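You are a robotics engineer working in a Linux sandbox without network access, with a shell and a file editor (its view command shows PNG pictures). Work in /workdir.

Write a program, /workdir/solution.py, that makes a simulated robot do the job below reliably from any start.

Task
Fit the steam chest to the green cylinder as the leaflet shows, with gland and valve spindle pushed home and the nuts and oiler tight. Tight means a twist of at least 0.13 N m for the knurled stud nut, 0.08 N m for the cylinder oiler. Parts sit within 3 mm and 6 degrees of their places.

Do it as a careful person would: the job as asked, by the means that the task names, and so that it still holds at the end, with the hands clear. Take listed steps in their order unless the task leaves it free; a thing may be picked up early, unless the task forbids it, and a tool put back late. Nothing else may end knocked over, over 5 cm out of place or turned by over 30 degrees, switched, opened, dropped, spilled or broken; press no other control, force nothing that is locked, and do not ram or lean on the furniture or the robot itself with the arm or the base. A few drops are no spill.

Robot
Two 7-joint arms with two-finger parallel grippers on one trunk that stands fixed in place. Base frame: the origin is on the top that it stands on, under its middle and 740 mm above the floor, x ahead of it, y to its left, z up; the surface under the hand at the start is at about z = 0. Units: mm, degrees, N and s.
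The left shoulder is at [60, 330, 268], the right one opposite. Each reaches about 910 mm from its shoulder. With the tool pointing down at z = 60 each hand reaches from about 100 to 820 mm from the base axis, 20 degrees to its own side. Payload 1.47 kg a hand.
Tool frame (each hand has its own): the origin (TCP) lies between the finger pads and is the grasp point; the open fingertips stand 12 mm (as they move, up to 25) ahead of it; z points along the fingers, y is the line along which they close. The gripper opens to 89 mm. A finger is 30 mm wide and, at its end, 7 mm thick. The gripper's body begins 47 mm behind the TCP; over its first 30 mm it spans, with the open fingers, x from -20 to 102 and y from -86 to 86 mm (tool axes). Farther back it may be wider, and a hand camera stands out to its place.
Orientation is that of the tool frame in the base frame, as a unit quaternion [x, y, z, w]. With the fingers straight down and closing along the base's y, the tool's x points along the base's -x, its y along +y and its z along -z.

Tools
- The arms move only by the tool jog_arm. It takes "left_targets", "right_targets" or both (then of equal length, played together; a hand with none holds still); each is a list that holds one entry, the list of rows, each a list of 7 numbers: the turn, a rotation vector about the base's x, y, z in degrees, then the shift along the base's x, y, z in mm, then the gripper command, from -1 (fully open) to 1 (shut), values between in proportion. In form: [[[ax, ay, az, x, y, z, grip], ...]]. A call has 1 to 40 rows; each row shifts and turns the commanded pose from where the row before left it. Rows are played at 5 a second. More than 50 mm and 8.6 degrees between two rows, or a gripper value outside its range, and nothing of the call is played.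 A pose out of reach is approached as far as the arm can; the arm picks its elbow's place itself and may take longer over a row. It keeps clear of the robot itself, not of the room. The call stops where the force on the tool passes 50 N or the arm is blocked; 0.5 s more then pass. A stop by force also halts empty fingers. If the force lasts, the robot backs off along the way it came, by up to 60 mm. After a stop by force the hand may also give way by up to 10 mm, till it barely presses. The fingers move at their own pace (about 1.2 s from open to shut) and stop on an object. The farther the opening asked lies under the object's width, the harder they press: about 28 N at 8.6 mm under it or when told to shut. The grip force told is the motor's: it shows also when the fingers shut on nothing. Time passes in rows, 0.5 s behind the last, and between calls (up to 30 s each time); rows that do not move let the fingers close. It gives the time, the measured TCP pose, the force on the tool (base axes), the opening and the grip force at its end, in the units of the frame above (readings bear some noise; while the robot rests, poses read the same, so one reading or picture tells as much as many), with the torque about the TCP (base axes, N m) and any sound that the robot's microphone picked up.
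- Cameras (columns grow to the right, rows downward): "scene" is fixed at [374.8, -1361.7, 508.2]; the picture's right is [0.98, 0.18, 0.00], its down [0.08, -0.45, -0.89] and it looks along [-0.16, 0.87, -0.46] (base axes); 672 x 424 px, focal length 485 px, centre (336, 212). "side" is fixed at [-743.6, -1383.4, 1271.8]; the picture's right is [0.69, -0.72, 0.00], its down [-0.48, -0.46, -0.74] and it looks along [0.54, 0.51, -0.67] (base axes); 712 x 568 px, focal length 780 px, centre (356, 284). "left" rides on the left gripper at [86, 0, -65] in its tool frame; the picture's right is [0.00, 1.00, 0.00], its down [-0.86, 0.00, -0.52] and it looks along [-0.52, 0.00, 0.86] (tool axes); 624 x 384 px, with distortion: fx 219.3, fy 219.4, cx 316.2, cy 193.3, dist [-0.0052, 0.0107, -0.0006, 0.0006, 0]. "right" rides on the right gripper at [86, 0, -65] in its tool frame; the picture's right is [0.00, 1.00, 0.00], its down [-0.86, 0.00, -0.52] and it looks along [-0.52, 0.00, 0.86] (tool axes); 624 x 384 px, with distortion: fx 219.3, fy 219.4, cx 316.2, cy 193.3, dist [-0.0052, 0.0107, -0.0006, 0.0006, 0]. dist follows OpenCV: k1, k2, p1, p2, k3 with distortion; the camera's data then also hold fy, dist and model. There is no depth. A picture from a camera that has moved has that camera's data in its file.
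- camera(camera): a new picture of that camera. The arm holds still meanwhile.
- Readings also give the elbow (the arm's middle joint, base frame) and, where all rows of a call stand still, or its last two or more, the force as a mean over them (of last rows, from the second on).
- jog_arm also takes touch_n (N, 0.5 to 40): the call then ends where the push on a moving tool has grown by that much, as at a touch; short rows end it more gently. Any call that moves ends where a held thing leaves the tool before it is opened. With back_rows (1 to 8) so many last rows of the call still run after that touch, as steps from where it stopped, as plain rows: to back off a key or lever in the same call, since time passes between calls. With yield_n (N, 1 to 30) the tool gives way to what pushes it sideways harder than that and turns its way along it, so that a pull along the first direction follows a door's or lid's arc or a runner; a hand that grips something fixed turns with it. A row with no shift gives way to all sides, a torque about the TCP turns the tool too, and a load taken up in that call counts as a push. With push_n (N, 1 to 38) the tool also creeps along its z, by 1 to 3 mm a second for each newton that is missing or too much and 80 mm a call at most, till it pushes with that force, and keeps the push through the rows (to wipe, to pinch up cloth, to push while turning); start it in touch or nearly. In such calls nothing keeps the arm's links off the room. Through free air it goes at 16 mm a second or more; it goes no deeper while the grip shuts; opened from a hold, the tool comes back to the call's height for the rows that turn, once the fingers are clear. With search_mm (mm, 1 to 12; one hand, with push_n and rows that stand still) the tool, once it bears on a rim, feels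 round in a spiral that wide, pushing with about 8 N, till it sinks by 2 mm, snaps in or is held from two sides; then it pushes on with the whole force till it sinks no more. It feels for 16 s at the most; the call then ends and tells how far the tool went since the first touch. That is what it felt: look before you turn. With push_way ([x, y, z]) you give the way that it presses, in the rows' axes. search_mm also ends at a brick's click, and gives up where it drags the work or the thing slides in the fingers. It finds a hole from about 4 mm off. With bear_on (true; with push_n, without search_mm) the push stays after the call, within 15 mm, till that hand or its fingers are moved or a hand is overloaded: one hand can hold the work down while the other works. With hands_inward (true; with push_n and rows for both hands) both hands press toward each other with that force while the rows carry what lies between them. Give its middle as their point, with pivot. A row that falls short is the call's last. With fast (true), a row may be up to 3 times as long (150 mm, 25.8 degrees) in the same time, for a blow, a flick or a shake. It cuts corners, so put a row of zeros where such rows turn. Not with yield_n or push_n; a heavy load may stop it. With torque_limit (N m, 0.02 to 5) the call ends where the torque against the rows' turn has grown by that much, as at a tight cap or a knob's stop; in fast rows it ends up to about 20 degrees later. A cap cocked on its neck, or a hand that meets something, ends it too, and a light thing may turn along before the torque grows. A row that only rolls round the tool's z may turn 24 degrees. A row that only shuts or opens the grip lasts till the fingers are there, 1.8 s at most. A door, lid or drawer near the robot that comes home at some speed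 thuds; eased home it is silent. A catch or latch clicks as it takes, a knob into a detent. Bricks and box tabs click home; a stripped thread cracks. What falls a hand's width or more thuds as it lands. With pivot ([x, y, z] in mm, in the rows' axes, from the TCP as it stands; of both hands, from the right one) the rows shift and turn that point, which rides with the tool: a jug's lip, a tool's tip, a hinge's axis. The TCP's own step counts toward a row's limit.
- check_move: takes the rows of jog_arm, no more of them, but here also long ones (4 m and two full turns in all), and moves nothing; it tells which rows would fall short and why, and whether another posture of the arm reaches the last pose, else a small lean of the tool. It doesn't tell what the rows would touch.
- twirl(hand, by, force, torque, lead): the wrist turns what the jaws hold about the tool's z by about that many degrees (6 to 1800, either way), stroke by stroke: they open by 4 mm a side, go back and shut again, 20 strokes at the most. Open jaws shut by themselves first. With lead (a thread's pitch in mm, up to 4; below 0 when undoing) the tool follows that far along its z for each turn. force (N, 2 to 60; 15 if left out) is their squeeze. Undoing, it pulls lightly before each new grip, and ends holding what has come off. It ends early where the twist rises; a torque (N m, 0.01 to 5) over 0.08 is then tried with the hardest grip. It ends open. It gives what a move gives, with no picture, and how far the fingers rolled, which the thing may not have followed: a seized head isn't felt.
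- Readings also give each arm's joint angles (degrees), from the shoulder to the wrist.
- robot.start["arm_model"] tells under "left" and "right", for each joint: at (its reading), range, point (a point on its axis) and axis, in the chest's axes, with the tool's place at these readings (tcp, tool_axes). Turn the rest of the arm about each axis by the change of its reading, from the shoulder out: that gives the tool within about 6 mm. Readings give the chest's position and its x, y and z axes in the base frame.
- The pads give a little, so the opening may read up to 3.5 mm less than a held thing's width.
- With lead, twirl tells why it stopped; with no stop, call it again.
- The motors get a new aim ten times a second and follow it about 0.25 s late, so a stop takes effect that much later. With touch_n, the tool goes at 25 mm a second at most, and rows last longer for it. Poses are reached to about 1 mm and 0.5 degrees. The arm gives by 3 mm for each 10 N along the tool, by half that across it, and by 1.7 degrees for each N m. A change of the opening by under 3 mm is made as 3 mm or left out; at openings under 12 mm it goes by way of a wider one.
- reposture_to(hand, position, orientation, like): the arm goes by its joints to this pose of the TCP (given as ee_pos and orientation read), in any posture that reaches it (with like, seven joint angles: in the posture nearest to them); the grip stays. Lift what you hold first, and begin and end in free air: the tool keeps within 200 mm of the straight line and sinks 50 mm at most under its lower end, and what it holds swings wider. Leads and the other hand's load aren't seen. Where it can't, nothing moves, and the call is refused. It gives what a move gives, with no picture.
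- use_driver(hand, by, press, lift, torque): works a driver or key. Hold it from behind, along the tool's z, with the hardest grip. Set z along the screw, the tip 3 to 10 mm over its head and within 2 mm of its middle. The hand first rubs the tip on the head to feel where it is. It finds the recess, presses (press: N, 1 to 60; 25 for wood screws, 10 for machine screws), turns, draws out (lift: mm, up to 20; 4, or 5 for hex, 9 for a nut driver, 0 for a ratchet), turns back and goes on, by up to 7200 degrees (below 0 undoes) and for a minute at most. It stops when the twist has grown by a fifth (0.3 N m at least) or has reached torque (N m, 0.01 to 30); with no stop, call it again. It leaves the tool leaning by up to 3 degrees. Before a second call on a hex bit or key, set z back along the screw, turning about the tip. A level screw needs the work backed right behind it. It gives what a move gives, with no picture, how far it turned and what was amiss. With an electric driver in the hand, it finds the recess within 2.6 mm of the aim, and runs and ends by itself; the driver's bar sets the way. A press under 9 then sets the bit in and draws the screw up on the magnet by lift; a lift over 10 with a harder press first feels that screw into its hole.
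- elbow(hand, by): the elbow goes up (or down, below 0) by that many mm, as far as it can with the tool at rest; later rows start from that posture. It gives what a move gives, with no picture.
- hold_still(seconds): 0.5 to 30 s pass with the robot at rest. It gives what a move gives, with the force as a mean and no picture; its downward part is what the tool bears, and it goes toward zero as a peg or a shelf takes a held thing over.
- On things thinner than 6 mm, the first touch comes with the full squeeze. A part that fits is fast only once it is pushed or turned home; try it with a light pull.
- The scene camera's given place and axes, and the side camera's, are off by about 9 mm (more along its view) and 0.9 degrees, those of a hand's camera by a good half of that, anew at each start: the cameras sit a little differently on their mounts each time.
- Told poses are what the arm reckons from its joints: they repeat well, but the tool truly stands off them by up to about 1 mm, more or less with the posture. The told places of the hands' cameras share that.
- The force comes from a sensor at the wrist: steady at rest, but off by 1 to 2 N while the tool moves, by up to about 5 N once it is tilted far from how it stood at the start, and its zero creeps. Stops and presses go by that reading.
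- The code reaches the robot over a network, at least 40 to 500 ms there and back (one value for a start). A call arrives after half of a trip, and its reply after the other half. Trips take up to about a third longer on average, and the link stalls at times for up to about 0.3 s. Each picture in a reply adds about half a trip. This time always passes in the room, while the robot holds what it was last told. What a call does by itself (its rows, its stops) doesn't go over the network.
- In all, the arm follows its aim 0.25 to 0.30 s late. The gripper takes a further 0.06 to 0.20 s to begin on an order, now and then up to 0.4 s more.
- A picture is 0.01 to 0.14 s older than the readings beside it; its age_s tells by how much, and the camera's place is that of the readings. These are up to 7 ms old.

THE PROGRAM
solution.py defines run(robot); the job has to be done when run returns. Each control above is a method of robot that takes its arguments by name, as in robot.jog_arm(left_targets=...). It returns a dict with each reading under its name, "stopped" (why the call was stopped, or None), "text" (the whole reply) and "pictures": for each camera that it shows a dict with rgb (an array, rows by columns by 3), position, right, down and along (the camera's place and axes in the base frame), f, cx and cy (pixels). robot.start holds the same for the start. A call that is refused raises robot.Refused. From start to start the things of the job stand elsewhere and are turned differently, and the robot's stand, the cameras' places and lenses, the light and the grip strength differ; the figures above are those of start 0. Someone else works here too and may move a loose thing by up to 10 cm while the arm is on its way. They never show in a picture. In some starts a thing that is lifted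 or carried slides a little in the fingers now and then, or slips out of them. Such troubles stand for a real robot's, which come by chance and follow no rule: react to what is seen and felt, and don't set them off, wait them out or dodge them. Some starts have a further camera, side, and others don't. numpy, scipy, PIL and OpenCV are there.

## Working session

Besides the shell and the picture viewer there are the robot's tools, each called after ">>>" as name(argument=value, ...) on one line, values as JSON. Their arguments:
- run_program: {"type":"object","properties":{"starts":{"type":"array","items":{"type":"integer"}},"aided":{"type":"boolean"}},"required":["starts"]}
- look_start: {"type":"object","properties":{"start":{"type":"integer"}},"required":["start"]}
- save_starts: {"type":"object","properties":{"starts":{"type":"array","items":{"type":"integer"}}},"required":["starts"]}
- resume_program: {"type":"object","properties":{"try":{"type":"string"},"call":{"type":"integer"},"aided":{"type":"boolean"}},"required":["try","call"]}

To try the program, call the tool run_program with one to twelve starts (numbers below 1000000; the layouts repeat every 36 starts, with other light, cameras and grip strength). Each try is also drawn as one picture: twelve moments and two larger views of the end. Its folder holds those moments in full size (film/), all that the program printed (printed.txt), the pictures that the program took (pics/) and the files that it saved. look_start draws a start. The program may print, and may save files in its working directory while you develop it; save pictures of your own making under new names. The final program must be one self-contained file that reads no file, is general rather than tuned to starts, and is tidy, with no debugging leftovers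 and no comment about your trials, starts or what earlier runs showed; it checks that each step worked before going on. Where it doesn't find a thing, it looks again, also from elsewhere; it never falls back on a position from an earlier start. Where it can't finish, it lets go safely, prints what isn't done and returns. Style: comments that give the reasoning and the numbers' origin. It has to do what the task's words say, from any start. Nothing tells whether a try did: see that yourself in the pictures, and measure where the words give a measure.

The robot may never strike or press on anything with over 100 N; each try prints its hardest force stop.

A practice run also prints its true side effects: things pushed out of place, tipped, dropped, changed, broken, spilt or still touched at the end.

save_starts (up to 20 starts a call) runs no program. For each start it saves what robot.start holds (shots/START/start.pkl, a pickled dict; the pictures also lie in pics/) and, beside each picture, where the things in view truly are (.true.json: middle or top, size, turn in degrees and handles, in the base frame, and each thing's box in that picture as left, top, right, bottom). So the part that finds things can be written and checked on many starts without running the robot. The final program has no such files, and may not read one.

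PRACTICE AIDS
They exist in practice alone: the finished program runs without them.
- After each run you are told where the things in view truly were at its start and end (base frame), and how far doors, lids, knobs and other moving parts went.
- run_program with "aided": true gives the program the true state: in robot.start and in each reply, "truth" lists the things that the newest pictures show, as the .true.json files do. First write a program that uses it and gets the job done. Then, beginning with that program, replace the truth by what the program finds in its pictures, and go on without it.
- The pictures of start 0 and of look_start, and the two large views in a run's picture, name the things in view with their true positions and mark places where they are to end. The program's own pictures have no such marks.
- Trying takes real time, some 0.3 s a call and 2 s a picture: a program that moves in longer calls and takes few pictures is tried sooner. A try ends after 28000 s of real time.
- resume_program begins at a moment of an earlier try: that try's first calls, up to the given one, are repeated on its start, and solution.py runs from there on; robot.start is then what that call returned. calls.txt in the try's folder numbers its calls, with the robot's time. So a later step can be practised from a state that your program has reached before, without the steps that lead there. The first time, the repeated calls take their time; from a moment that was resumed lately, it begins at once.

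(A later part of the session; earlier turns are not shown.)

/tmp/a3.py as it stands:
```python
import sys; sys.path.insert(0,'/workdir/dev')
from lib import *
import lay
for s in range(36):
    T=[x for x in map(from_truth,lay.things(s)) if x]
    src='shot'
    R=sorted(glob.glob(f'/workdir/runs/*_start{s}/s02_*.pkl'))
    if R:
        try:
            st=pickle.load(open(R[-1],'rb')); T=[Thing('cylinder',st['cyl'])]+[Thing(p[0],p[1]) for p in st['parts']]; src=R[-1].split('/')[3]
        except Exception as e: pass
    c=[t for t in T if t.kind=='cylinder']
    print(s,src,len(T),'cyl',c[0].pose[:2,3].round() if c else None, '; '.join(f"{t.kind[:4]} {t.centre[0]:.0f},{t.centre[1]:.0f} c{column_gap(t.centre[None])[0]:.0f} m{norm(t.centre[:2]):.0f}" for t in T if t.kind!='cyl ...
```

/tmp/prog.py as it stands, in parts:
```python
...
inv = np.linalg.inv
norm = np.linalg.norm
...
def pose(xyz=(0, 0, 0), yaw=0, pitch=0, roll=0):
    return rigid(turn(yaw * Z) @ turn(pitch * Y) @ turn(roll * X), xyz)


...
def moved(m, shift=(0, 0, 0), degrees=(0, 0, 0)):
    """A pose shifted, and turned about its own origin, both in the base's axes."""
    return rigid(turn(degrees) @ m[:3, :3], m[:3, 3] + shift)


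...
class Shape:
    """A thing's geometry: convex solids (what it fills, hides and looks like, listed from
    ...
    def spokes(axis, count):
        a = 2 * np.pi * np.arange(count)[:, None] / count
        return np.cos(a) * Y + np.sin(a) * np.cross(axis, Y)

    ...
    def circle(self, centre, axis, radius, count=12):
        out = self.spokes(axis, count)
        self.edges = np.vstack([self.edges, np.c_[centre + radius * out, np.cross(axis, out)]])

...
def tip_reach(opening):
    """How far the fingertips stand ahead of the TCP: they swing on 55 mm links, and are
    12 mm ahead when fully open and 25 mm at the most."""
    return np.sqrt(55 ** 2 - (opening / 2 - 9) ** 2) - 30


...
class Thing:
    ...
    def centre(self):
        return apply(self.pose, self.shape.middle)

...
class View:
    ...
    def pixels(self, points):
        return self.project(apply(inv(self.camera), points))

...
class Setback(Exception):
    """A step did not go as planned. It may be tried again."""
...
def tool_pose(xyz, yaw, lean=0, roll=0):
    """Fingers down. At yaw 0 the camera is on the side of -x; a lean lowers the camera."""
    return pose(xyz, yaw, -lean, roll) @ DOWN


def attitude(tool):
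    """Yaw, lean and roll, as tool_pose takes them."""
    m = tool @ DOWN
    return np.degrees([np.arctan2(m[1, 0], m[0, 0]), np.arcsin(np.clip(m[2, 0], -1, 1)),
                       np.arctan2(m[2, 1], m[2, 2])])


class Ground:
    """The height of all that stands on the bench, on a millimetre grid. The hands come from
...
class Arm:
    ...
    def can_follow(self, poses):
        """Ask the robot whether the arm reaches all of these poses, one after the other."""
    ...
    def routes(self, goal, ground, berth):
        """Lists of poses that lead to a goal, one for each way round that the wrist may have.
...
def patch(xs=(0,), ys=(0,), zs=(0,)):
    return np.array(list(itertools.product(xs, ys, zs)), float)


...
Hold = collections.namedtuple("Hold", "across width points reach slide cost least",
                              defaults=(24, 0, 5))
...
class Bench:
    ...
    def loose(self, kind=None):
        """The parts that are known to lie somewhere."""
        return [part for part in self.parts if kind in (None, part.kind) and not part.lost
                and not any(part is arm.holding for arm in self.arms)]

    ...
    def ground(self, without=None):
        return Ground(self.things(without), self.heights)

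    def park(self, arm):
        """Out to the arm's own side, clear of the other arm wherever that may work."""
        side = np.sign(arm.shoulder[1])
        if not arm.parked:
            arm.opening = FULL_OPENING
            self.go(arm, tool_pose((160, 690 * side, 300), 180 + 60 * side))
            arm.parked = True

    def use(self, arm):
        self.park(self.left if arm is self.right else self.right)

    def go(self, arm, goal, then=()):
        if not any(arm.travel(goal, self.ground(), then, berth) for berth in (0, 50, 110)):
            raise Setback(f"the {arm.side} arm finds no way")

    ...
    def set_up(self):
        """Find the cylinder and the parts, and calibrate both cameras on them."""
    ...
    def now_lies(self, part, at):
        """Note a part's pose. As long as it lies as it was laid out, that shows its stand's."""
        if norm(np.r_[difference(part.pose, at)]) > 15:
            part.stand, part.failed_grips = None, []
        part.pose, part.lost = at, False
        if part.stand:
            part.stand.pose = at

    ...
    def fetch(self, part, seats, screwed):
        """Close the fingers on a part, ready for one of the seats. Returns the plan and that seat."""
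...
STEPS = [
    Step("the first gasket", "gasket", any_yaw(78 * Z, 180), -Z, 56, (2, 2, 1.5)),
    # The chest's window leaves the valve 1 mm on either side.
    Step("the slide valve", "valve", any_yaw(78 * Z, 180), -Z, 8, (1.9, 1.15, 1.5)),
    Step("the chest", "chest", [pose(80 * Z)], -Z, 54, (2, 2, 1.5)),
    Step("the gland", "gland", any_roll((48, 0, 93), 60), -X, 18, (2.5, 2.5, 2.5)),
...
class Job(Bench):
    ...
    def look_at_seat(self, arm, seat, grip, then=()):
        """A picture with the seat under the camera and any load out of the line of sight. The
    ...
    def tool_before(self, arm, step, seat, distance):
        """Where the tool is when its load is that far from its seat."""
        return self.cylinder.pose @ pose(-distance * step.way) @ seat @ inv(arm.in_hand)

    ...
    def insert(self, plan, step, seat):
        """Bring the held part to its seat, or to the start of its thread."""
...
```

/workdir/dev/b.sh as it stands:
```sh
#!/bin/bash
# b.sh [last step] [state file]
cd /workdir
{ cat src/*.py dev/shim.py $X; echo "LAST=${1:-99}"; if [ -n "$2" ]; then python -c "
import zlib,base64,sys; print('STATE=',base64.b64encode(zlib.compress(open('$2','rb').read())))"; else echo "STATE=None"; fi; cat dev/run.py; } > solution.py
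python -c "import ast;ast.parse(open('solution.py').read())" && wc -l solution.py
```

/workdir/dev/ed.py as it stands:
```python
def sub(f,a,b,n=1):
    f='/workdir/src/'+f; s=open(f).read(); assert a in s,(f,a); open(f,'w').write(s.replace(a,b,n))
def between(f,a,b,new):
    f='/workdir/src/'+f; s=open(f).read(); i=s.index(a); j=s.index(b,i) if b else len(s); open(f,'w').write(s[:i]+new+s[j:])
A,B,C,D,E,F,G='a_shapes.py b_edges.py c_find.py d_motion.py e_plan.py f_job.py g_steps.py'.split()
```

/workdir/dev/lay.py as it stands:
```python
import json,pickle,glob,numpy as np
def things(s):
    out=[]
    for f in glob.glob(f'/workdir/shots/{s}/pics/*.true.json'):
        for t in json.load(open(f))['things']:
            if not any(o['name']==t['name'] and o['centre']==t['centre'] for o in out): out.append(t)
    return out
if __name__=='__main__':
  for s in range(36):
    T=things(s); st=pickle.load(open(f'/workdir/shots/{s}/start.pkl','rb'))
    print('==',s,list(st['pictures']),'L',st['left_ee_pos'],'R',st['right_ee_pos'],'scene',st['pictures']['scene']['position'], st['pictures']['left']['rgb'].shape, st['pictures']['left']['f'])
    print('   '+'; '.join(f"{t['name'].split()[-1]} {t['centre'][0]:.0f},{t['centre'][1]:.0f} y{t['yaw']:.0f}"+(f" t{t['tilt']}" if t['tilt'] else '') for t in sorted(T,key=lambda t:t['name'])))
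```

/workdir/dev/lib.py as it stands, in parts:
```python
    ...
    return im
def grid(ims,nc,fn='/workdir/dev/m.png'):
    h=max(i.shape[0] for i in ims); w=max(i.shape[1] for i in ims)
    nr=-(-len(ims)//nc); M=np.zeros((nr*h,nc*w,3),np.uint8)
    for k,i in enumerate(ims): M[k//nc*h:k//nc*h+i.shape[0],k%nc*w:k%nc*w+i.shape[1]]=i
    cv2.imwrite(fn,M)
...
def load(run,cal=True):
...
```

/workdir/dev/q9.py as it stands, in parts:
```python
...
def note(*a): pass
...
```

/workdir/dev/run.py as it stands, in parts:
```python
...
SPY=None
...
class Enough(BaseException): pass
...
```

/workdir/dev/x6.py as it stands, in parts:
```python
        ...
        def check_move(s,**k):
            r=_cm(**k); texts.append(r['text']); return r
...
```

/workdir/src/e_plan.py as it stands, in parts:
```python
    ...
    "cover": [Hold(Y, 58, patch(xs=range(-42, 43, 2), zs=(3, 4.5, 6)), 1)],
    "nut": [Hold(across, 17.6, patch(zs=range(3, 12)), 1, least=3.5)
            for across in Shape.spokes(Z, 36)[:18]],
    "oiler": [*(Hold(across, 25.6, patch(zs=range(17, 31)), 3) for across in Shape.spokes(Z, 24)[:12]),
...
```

```bash
cd /workdir; cat > /tmp/b3.py <<'E'
import sys; sys.path.insert(0,'/workdir/dev')
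from lib import *
V,A=load('054_start2')
ims=[]
for v in V:
    if v.n in (50,68,85,95,103,106):
        im=v.rgb[...,::-1].copy(); 
        for r in (50,60,70):
            c=np.array([(60+r*np.cos(a),-330+r*np.sin(a),0) for a in np.linspace(0,6.28,40)])
            for p in v.pixels(c):
                if abs(p).max()<2000: cv2.circle(im,(int(p[0]),int(p[1])),1,(0,0,255),-1)
        cv2.putText(im,str(v.n),(3,14),0,.5,(255,255,0),1); ims.append(im)
        print(v.n,[(t.kind,t.centre.round(1)) for t in v.truth if t.kind=='nut' and t.centre[0]<160])
grid(ims,2)
E
python /tmp/b3.py
```

```text
50 [('nut', array([ 109., -398.,    6.])), ('nut', array([  71., -519.,    6.]))]
68 [('nut', array([ 102., -399.,    6.])), ('nut', array([  71., -519.,    6.]))]
85 [('nut', array([  86., -400.,    6.])), ('nut', array([  71., -519.,    6.]))]
95 [('nut', array([  86., -400.,    6.])), ('nut', array([  71., -519.,    6.]))]
103 [('nut', array([  86., -400.,    6.])), ('nut', array([  71., -519.,    6.]))]
106 [('nut', array([  86., -400.,    6.])), ('nut', array([  71., -519.,    6.]))]
```

View /workdir/dev/m.png

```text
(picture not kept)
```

```bash
cd /workdir; cat dev/x12.py; sed -n '/^def tip_reach/,/^class /p' src/a_shapes.py | head -80
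```

```text
import re as _re
def _probe(job,arm,spot,leans,yaws):
    R=SPY.r; res={}
    for lean in leans:
        row=''
        for yaw in yaws:
            tool=tool_pose(np.r_[spot,3+15*np.sin(np.radians(abs(lean)))],yaw,lean)@pose(-tip_reach(arm.opening)*Z)
            rows=arm.rows(arm.aim,[moved(tool,(60,0,120)),tool],1e4,180)
            t=R.check_move(**{arm.side+'_targets':[rows]})['text']
            m=_re.search(r'short by ([\d.]+) mm',t); res[lean,yaw]=t
            row+='  OK ' if 'fall short' not in t else ' %s%-3d'%('A' if 'another posture' in t else 'j' if 'joint' in t else '.',float(m[1]) if m else -1)
        SPY.note('%4d'%lean,row)
    SPY.note('    ',''.join('%4d '%y for y in yaws)); return res
def _work(job,errors):
    job.heights=None; out={}
    g=Ground([],np.full(Ground.SIZE,150,np.float32))
    job.ground=lambda without=None:g
    for arm in (job.right,job.left):
        job.use(arm); arm.opening=30
        job.go(arm,tool_pose((330,-280,220),180 if arm is job.right else 120))
        SPY.note('joints',arm.reply[arm.side+'_joint angles'])
        for spot in ((200,-298),(189,-302),(109,-398))[:3 if arm is job.right else 2]:
            SPY.note('SPOT',arm.side,spot)
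            out[arm.side,spot]=_probe(job,arm,spot,(-55,-40,-20,0,20,36),range(0,360,20))
    pickle.dump(out,open('probe.pkl','wb'))
Job.work=_work
def tip_reach(opening):
    """How far the fingertips stand ahead of the TCP: they swing on 55 mm links, and are
    12 mm ahead when fully open and 25 mm at the most."""
    return np.sqrt(55 ** 2 - (opening / 2 - 9) ** 2) - 30


@functools.lru_cache(maxsize=None)
def hand_shape(opening, whole=True):
    """The hand in its tool frame; unless whole, only what its own camera can see of it."""
    s = Shape()
    half, tip = opening / 2, tip_reach(opening)
    knuckle = (half + 55 - 0.14 * opening, -35 - 0.37 * opening)
    link = [(half, tip - 42), (half + 17, tip - 42), knuckle, (50, -95), (half / 2, -50)]
    for side in (-1, 1):
        s.box(None, (-15, 15), (side * half, side * (half + 7)), (tip - 42, tip))
        s.box(None, (-12, 12), (side * (half + 7), side * (half + 14)), (tip - 42, tip - 8))
        s.solid(None, [(x, side * y, z) for x in (-15, 15) for y, z in link])
    s.solid(None, [(side * x, y, z) for side in (-1, 1) for y in (-52, 52)
                   for x, z in ((21, -47), (30, -77), (40, -170))])
    if whole:
        s.box(None, (74, 108), (-24, 24), (-100, -60))      # the camera
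        s.box(None, (-63, -35), (-20, 20), (-122, -82))     # a box opposite it
        s.lathe(None, ORIGIN, Z, [(-200, 50), (-170, 46)], sides=8, outlined=False)
        # The forearm ends 76 mm beside the tool's axis, on a side that the robot chooses.
        s.lathe(None, ORIGIN, Z, [(-295, 100), (-247, 125), (-200, 100)], outlined=False)
    return s


class Thing:
```

```bash
cd /workdir; cat > dev/x13.py <<'E'
import re as _re
def _depth(arm,spot,yaw,lean):
    """how far the lowest corner of the tips may go past the spot"""
    R=SPY.r; way=pose(yaw=yaw)[:3,0]*np.sign(lean)
    def ok(d):
        s=np.sin(np.radians(abs(lean)))
        tool=tool_pose(np.r_[spot,2+15*s]+d*way,yaw,lean)@pose(-tip_reach(arm.opening)*Z)
        rows=arm.rows(arm.aim,[tool@pose(-60*Z),tool],1e4,180)
        t=R.check_move(**{arm.side+'_targets':[rows]})['text']; ok.t=t
        return 'fall short' not in t
    lo,hi=-16,48
    if not ok(lo): return '  j ' if 'joint' in ok.t else '  - '
    while hi-lo>2:
        m=(lo+hi)//2
        if ok(m): lo=m
        else: hi=m
    return '%3d '%lo
def _work(job,errors):
    job.heights=None
    g=Ground([],np.full(Ground.SIZE,60,np.float32))
    job.ground=lambda without=None:g
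    arm=job.right; job.use(arm); arm.opening=30
    spot=(108.5,-397.5)
    for first,leans,yaws in ((tool_pose((170,-510,170),-70,-55),(-43,-55,-62,-68,-75),(-100,-90,-80,-70,-60,-50,-40)),(tool_pose((170,-510,170),125,36),(30,36,43),(90,100,110,120,130,140,150))):
        job.go(arm,first)
        for el in (0,-80):
            if el: arm.reply=SPY.elbow(hand='right',by=el)
            SPY.note('joints',arm.reply[arm.side+'_joint angles'])
            for lean in leans:
                SPY.note('%4d'%lean,''.join(_depth(arm,spot,y,lean) for y in yaws))
            SPY.note('    ',''.join('%3d '%y for y in yaws))
Job.work=_work
E
X=dev/x13.py dev/b.sh 99 runs/054_start2/s09_45.pkl
```

```text
2634 solution.py
```

>>> resume_program(try="054_start2", call=45, aided=true)

```text
start 2: the program ran to its end; ended at 224 s after 624 calls; force stops 0; side effects: none; picture: runs/056_start2/film.png
truly, at the start (base frame, mm): copper gasket middle [154.0, 67.0, 21.0], turned -100.0 degrees; steam chest middle [117.0, -194.0, 13.0], turned -13.0 degrees; slide valve middle [453.0, 2.0, 11.0], turned -2.0 degrees; brass gland middle [323.0, -354.0, 10.0], turned 119.0 degrees; valve spindle middle [205.0, -475.0, 25.0], turned -109.0 degrees; copper gasket middle [249.0, 50.0, 21.0], turned -100.0 degrees; chest cover middle [429.0, -310.0, 13.0], turned -108.0 degrees; cylinder oiler middle [382.0, -403.0, 12.0], turned 152.0 degrees; knurled stud nut middle [109.0, -398.0, 6.0], turned 63.0 degrees; knurled stud nut middle [387.0, -48.0, 6.0], turned 86.0 degrees; knurled stud nut middle [463.0, -526.0, 6.0], turned 104.0 degrees; knurled stud nut middle [71.0, -519.0, 6.0], turned 10.0 degrees; spindle rest middle [204.0, -477.0, 14.0], turned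 -109.0 degrees; green cylinder middle [296.0, -204.0, 65.0], turned -90.0 degrees; leaflet middle [600.0, -211.0, 133.0], turned -88.0 degrees; gasket rack middle [202.0, 58.0, 10.0], turned -100.0 degrees
truly, at the end (base frame, mm): copper gasket middle [154.0, 67.0, 21.0], turned -100.0 degrees; steam chest middle [117.0, -194.0, 13.0], turned -13.0 degrees; slide valve middle [453.0, 2.0, 11.0], turned -2.0 degrees; brass gland middle [323.0, -354.0, 10.0], turned 119.0 degrees; valve spindle middle [205.0, -475.0, 25.0], turned -109.0 degrees; copper gasket middle [249.0, 50.0, 21.0], turned -100.0 degrees; chest cover middle [429.0, -310.0, 13.0], turned -108.0 degrees; cylinder oiler middle [382.0, -403.0, 12.0], turned 152.0 degrees; knurled stud nut middle [109.0, -398.0, 6.0], turned 63.0 degrees; knurled stud nut middle [387.0, -48.0, 6.0], turned 86.0 degrees; knurled stud nut middle [463.0, -526.0, 6.0], turned 104.0 degrees; knurled stud nut middle [71.0, -519.0, 6.0], turned 10.0 degrees; idler gear middle [131.0, -840.0, 19.0], turned -73.0 degrees; double gear middle [6.0, -835.0, 19.0], turned -56.0 degrees; steel spoke middle [256.0, 481.0, 22.0], turned 1.0 degrees; spindle rest middle [204.0, -477.0, 14.0], turned -109.0 degrees
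Not fitted: the first gasket, the slide valve, the chest, the gland, the valve spindle, the second gasket, the cover, nut 1, nut 2, nut 3, nut 4, the oiler.
224 s; real 153 cpu 2
```

```bash
cd /workdir; grep -v " check " runs/056_start2/log.txt | cut -c1-200
```

```text
1 76s hold_ r  {'seconds': 0.5} [ 159.7 -689.8  300.2  120.    -0.1   -0.1] e  F [0.1, -0.4, 0.1] T [0.05, 0.02, 0.0] w 88.8 J7 -7.7 el 558  
3 83s jog_a l 29  [ 160.   691.5  300.5 -119.7    0.     0.3] e [0.  1.5 0.5] F [-0.1, 0.1, 0.1] T [-0.02, -0.01, 0.01] w 88.8 J7 35.2 el 400  
5 91s jog_a r 34  [ 169.9 -510.3  170.2  -70.2  -54.9    0. ] e [-0.1 -0.3  0.2] F [0.9, -0.7, -0.7] T [0.16, 0.13, 0.08] w 29.9 J7 -175.5 el 558  
joints [-73.8, 3.1, 9.4, 131.2, 4.5, 100.4, -175.5]
 -43  -6  -2   2   4   4   2  -2 
 -55  -4   0   4   6   6   2   0 
 -62  -4   0   2   6   6   2   0 
 -68  -4  -2   2   6   6   2  -2 
 -75  -4   0   2   6   6   2   0 
     -100 -90 -80 -70 -60 -50 -40 
6 133s elbow r  {'by': -80} [ 169.7 -510.6  170.2  -70.2  -54.9    0. ] e [-0.3 -0.5  0.2] F [0.4, -1.2, -0.5] T [0.16, 0.08, 0.02] w 29.9 J7 -141.1 el 480  
joints [-146.8, 43.7, 89.6, 130.3, -16.0, 104.6, -141.1]
 -43  -6  -2   2   4   4   2  -2 
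 -55  -4   0   4   6   6   4   0 
 -62  -4   0   4   6   6   4   0 
 -68  -4   0   2   6   6   2  -2 
 -75  -4   0   2   6   6   2   0 
     -100 -90 -80 -70 -60 -50 -40 
8 182s jog_a r 40  [ 195.7 -510.   170.2  124.8   35.9   -0.2] e [-0.1  0.   0.2] F [0.3, -0.9, 0.1] T [0.11, 0.05, -0.01] w 29.9 J7 44.8 el 437  
9 183s jog_a r 1  [ 169.8 -509.7  170.3  125.    35.6   -0.1] e [-0.2  0.3  0.3] F [0.0, -0.2, 0.3] T [0.01, 0.01, 0.01] w 29.9 J7 43.0 el 431  
joints [-154.0, 59.7, 109.0, 139.6, -32.4, 104.9, 43.0]
  30   j   j   j  -2   0  -4  -8 
  36   j   j   0   4   2  -2  -6 
  43   j   4   6   6   2  -2  -6 
      90 100 110 120 130 140 150 
10 202s elbow r  {'by': -80} [ 169.7 -510.8  170.7  124.9   35.7   -0. ] e [-0.2 -0.9  0.6] F [0.5, -0.5, 0.2] T [0.06, 0.06, 0.02] w 29.9 J7 55.9 el 348  
joints [-146.9, 77.4, 108.8, 137.5, -38.6, 115.4, 55.9]
  30   j   j   j  -2   0  -4  -8 
  36   j   j   0   4   2  -2  -6 
  43   j   4   6   6   2  -2  -6 
      90 100 110 120 130 140 150 
12 224s jog_a r 11  [ 160.  -689.6  300.4  120.     0.4   -0. ] e [0.  0.4 0.4] F [-0.1, 0.2, 0.4] T [-0.02, 0.0, 0.0] w 88.8 J7 39.3 el 370  
```

```bash
cd /workdir; for f in runs/*/printed.txt; do r=$(basename $(dirname $f)); s=${r#*start}; if grep -q "steam chest is fitted" $f; then echo -n "$r(L$((s%36))) "; fi; done; echo; python /tmp/a3.py | cut -c1-200
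```

```text
045_start0(L0) 045_start13(L13) 
0 045_start0 13 cyl [ 296. -486.] glan 203,-333 c143 m390
1 044_start1 13 cyl [297. 117.] 
2 shot 13 cyl [ 296. -185.] ches 117,-194 c147 m227; nut 109,-398 c84 m413
3 050_start3 13 cyl [ 297. -385.] 
4 051_start4 13 cyl [ 296. -186.] spin 179,-352 c121 m395
5 045_start5 13 cyl [297.  16.] gask 208,309 c150 m372
6 shot 13 cyl [296.  15.] oile 184,-403 c144 m443
7 shot 13 cyl [296.  15.] valv 108,22 c312 m110
8 045_start8 13 cyl [297.  16.] 
9 050_start9 13 cyl [296.  16.] nut 83,78 c253 m114; spin 117,-206 c137 m237
10 052_start10 13 cyl [ 296. -185.] 
11 053_start11 13 cyl [295. -85.] nut 149,-364 c96 m394
12 045_start12 13 cyl [ 245. -335.] 
13 045_start13 13 cyl [295. -84.] nut 181,-279 c132 m332; spin 201,-366 c145 m418
14 045_start14 13 cyl [297. -85.] 
15 045_start15 13 cyl [ 247. -335.] 
16 053_start16 13 cyl [295.  14.] 
17 045_start17 13 cyl [ 297. -184.] valv 177,-264 c135 m318
18 shot 13 cyl [246.  65.] ches 22,127 c207 m129
19 051_start19 13 cyl [294. -86.] spin 190,-352 c131 m400
20 045_start20 13 cyl [296.  16.] valv 100,30 c302 m104
21 053_start21 13 cyl [ 246. -135.] ches 117,48 c288 m127; nut 104,-187 c150 m214
22 053_start22 13 cyl [ 295. -285.] nut 199,-298 c142 m358; oile 54,-438 c108 m441
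23 054_start23 13 cyl [297.  16.] nut 107,-254 c90 m275; valv 137,410 c111 m432
24 shot 12 cyl None nut 164,-430 c144 m460
25 shot 12 cyl None nut 189,-301 c132 m355
26 shot 13 cyl [296. 115.] 
27 051_start27 13 cyl [ 297. -185.] nut 120,-209 c135 m241; glan 116,-211 c132 m241; spin 149,-447 c147 m471
28 shot 13 cyl [296. -85.] gask 111,190 c149 m220; nut 152,-218 c145 m266
29 shot 13 cyl [296.  15.] gask 207,301 c150 m365; nut 37,-190 c142 m194
30 shot 12 cyl None 
31 shot 13 cyl [ 296. -185.] spin 131,-453 c142 m472; cove 126,-209 c138 m244
32 shot 13 cyl [296.  15.] gask 202,330 c142 m387; ches 122,-19 c317 m123
33 shot 13 cyl [296.  15.] oile 122,-242 c108 m271
34 shot 12 cyl None valv 61,-113 c217 m128; nut 165,-404 c128 m436
35 shot 13 cyl [296.  15.] oile 162,-283 c112 m326; nut 70,-53 c277 m88; nut 87,11 c320 m88
```

```bash
cd /workdir; sed -n '/^def make_out/,/^def [a-z_]*(.*$/p' src/c_find.py | head -120; grep -n "def perched" -A14 src/*.py
```

```text
def make_out(views, kind, around, known):
    """Find a part that may have fallen anyhow, from views from several sides; None if they
    don't show it. It is taken to lie in one of its usual ways unless another fits clearly better."""
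    shape, gains, found = SHAPES[kind], [evidence(view, kind, known) for view in views], []
    searches = [(np.array([turn(yaw * Z) @ at[:3, :3] for yaw in range(360)]), Z)
                for at in {at[2, :3].tobytes(): at for at, _ in RESTING[kind]}.values()]
    searches.append((Rotation.random(2000, random_state=0).as_matrix(), X + Y + Z))
    places = likely_places(views, gains, shape, around, Ground(known))
    for place, (rotations, axes) in itertools.product(places, searches):
        level, tried = axes is Z, []
        for at, colours in evolve(views, gains, shape, rotations, place, axes):
            if len(tried) < (2 if level else 4) and colours > 0.1 and all(
                    norm(np.r_[difference(at, other)]) > 12 for other in tried):
                tried.append(at)
                thing = Thing(kind, plainest(kind, at))
                fit_edges(views, {thing: sliding(thing, rise=2) if level else [2, 2, 2, 4, 4, 4]},
                          known, reaches=(5, 4, 3, 2, 1.5))
                thing.pose = plainest(kind, thing.pose)
                for resting, _ in RESTING[kind] if level else ():
                    drop = thing.pose[2, 3] - resting[2, 3]
                    if angle_between(thing.pose[2, :3], resting[2, :3]) < 1 and abs(drop) < 2.5:
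                        thing.pose = moved(thing.pose, -drop * Z)
                edges = np.mean(sorted(view.support(thing, known) for view in views)[-2:])
                colours = colour_fit(views, gains, shape, thing.pose[None, :3, :3],
                                     thing.centre[None])[0]
                thing.score = edges + colours + 0.08 * level + 0.08 * (not perched(thing))
                thing.detail = (edges, colours, level)
                if edges > 0.4 and colours > 0.1 and apply(thing.pose, shape.corners)[:, 2].min() > -4:
                    found.append(thing)
    make_out.found = found
    return max(found, key=lambda thing: thing.score, default=None)


def rod_end(views, cylinder):
src/c_find.py:154:def perched(thing):
src/c_find.py-155-    """Whether a part lies on or against something other than the mat or its stand."""
src/c_find.py-156-    return not any(angle_between(thing.pose[2, :3], resting[2, :3]) < 1
src/c_find.py-157-                   and abs(thing.pose[2, 3] - resting[2, 3]) < 0.5
src/c_find.py-158-                   for resting, _ in RESTING[thing.kind])
src/c_find.py-159-
src/c_find.py-160-
src/c_find.py-161-def find(view, kinds, known=(), as_laid_out=False):
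src/c_find.py-162-    """The parts of these kinds that a view shows, other than the known things. A true match
src/c_find.py-163-    scores 1.3 to 1.9 for colours and edges together; chance matches stay below."""
src/c_find.py-164-    unhidden, found = view.unhidden(known), []
src/c_find.py-165-    patches = {colour: blobs(view, colour, unhidden) for colour in map(KEY_COLOUR.get, kinds)}
src/c_find.py-166-    for kind in kinds:
src/c_find.py-167-        for (middle, area), (way, (resting, period)) in itertools.product(
src/c_find.py-168-                patches[KEY_COLOUR[kind]], enumerate(RESTING[kind][:1 if as_laid_out else None])):
```

```bash
cd /workdir; python - <<'E'
import sys; sys.path.insert(0,'/workdir/dev')
from ed import *
sub(C,'''resting[2, :3]) < 1 and abs(drop) < 2.5:''','''resting[2, :3]) < 1 and -6 < drop < 2.5:''')
sub(E,'''    "nut": [Hold(across, 17.6, patch(zs=range(3, 12)), 1, least=3.5)
            for across in Shape.spokes(Z, 36)[:18]],''','''    # Friction still holds a nut if the pads end just short of its middle, as beside a column.
    "nut": [Hold(across, 17.6, patch(zs=range(3, 12)), reach, cost=cost, least=3.5)
            for across in Shape.spokes(Z, 36)[:18] for reach, cost in ((1, 0), (-1.5, 70))],''')
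sub(F,'''            tool = tool_pose(place + 15 * np.sin(np.radians(abs(lean))) * Z, yaw, lean) \\
                @ pose(-tip_reach(0) * Z)''','''            # The more the tips lean, the nearer their lower corner is to what they push on.
            tool = tool_pose(place + (15 - 0.3 * abs(lean)) * np.sin(np.radians(abs(lean))) * Z,
                             yaw, lean) @ pose((-0.3 * lean, 0, -tip_reach(0)))''')
E
for f in runs/04[4-9]*/printed.txt runs/05[0-3]*/printed.txt; do echo "$(basename $(dirname $f)): $(tail -2 $f | tr '\n' ' ' | cut -c1-130)"; done
```

```text
044_start1: 11 nut 4 : the fingers did not close on the nut as they should 536 done 1603 s; real 2132 cpu 116 
044_start37: 1 the first gasket : neither arm can get at the gasket 68 FAIL 1 the first gasket Setback('neither arm can get at the gasket') 216
044_start41: 6 the second gasket : neither arm can get at the gasket 314 FAIL 6 the second gasket Setback('neither arm can get at the gasket') 
044_start44: 7 the cover : the fingers met something on the way to the cover 425 done 1721 s; real 2391 cpu 108 
044_start5: 3 the chest : the chest slipped out of the fingers 133 done 1765 s; real 2630 cpu 79 
044_start56: done 1440 s; real 2051 cpu 72 
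045_start0: The steam chest is fitted. 2171 s; real 4504 cpu 203 
045_start12: Not fitted: the gland, the valve spindle, the second gasket, the cover, nut 1, nut 2, nut 3, nut 4, the oiler. 1970 s; real 5535 c
045_start13: The steam chest is fitted. 6258 s; real 9712 cpu 1177 
045_start14: Setback with the slide valve: the valve is not in its place. Setback with the slide valve: the valve is not in its place. 
045_start15: Setback with the chest: the fingers did not get hold of the chest. Setback with the chest: the chest catches on its way in. 
045_start17: Not fitted: the slide valve, the chest, the gland, the valve spindle, the second gasket, the cover, nut 1, nut 2, nut 3, nut 4, th
045_start20: Setback with the gland: the gland slipped out of the fingers. 
045_start3: Not fitted: the gland, the valve spindle, the second gasket, the cover, nut 1, nut 2, nut 3, nut 4, the oiler. 1364 s; real 6385 c
045_start41: Not fitted: the valve spindle, the second gasket, the cover, nut 1, nut 2, nut 3, nut 4, the oiler. 1849 s; real 3578 cpu 299 
045_start44: Setback with the cover: neither arm can get at the cover. Setback with the cover: neither arm can get at the cover. 
045_start5: Not fitted: the gland, the valve spindle, the second gasket, the cover, nut 1, nut 2, nut 3, nut 4, the oiler. 1158 s; real 5525 c
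045_start8: Setback with the cover: neither arm can get at the cover. Setback with the cover: neither arm can get at the cover. 
046_start17: 
047_start17: Not fitted: the first gasket, the slide valve, the chest, the gland, the valve spindle, the second gasket, the cover, nut 1, nut 2
048_start18: Not fitted: the first gasket, the slide valve, the chest, the gland, the valve spindle, the second gasket, the cover, nut 1, nut 2
048_start2: Not fitted: the first gasket, the slide valve, the chest, the gland, the valve spindle, the second gasket, the cover, nut 1, nut 2
048_start23: Not fitted: the first gasket, the slide valve, the chest, the gland, the valve spindle, the second gasket, the cover, nut 1, nut 2
048_start33: Not fitted: the first gasket, the slide valve, the chest, the gland, the valve spindle, the second gasket, the cover, nut 1, nut 2
048_start35: Not fitted: the first gasket, the slide valve, the chest, the gland, the valve spindle, the second gasket, the cover, nut 1, nut 2
048_start9: Not fitted: the first gasket, the slide valve, the chest, the gland, the valve spindle, the second gasket, the cover, nut 1, nut 2
049_start0: {'stopped': 'the jaws are shut, and hold nothing', 'text': 'clock: 3.1\nleft_ee_pos: [524.0, -20.5, 285.7]\nleft_orientation: [0.0
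050_start3: Not fitted: the gland, the valve spindle, the second gasket, the cover, nut 1, nut 2, nut 3, nut 4, the oiler. 413 s; real 392 cpu
050_start9: Not fitted: the valve spindle. 2217 s; real 3410 cpu 163 
051_start10: Not fitted: the gland, the valve spindle, the second gasket, the cover, nut 1, nut 2, the oiler. 703 s; real 661 cpu 102 
051_start19: Not fitted: the slide valve, the chest, the gland, the valve spindle, the second gasket, the cover, nut 1, nut 2, the oiler. 616 s
051_start27: Not fitted: the gland, the valve spindle, the second gasket, the cover, nut 1, nut 2, the oiler. 667 s; real 622 cpu 114 
051_start4: Not fitted: the chest, the gland, the valve spindle, the second gasket, the cover, nut 1, nut 2, the oiler. 691 s; real 637 cpu 14
052_start10: Setback with the chest: the chest catches on its way in. 1170 s; real 457 cpu 47 
053_start11: Not fitted: the oiler. 1891 s; real 1549 cpu 258 
053_start16: Not fitted: the cover, nut 1, nut 2, the oiler. 1196 s; real 1179 cpu 256 
053_start21: Not fitted: the valve spindle, the second gasket, the cover, nut 1, nut 2, the oiler. 874 s; real 853 cpu 247 
053_start22: Not fitted: nut 1, nut 2, the oiler. 972 s; real 994 cpu 190 
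```

```bash
cd /workdir; cat > dev/x14.py <<'E'
# after the real set-up, only ask check_move; the job is imagined
def _work(job,errors):
    job.set_up(); out=[]
    note('=====',1,'parts %d cyl %s'%(len(job.parts),job.cylinder.pose[:2,3].round()))
    for arm in job.arms: job.park(arm)
    log=[]
    def travel(arm,goal,ground,then=(),berth=0):
        ok=any(arm.can_follow(p+list(then)) for p in arm.routes(goal,ground,berth))
        if not ok: log.append('x')
        return ok
    Arm.travel=travel; Arm.look=lambda arm:None; job.notice=lambda v,p:True; job.bore_known=True; job.use=lambda a:None
    job.lift=lambda a:None
    def grasp(plan,part):
        a=plan.arm; t=part.pose@plan.grip; a.holding,a.in_hand=part,inv(plan.grip); part.stand=None
        log.append('%s%.0f%s/%.0f%s '%(a.side[0],attitude(t)[1],'~'*int(abs(attitude(t)[2])>6),attitude(plan.goal@plan.grip)[1],'w'*int(plan.hold.cost>5)))
    job.grasp=grasp
    def put(arm,goal,berth=0):
        tool=goal@inv(arm.in_hand)
        if not arm.travel(moved(tool,30*Z),job.ground(),[moved(tool,10*Z)],berth): return False
        job.now_lies(arm.holding,goal); arm.holding=None; return True
    job.put_down=put
    def move(arm,*p,**k): log.append('PUSH '); raise Setback('push')
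    Arm.move=move
    for k,step in enumerate(STEPS):
        P=job.loose(step.kind); log.clear(); t0=_time.process_time()
        if not P: out.append('MISSING '+step.kind); continue
        part=min(P,key=lambda p:norm(p.centre-job.cylinder.centre)); seat=step.seats[0]; c=part.centre.round()[:2]
        try:
            plan,seat=job.fetch(part,step.seats,step.twist>0); a=plan.arm
            job.look_at_seat(a,seat,inv(a.in_hand),[job.tool_before(a,step,seat,d) for d in (step.lead,0)])
        except errors as e: log.append('FAIL(%s)'%e)
        for a in job.arms: a.holding=None
        import re; txt=re.sub(r'x{3,}',lambda m:'x%d:'%len(m[0]),''.join(log).strip())
        if not re.fullmatch(r'[lr]-?\d+/-?\d+',txt): out.append('%s%s %s'%(step.kind[:4],c,txt))
        job.parts.remove(part); job.fitted.append(part); part.pose=job.cylinder.pose@seat; part.step=step
    SPY.note('RESULT','; '.join(out)); raise Enough()
Job.work=_work
E
X=dev/x14.py dev/b.sh
```

```text
2641 solution.py
```

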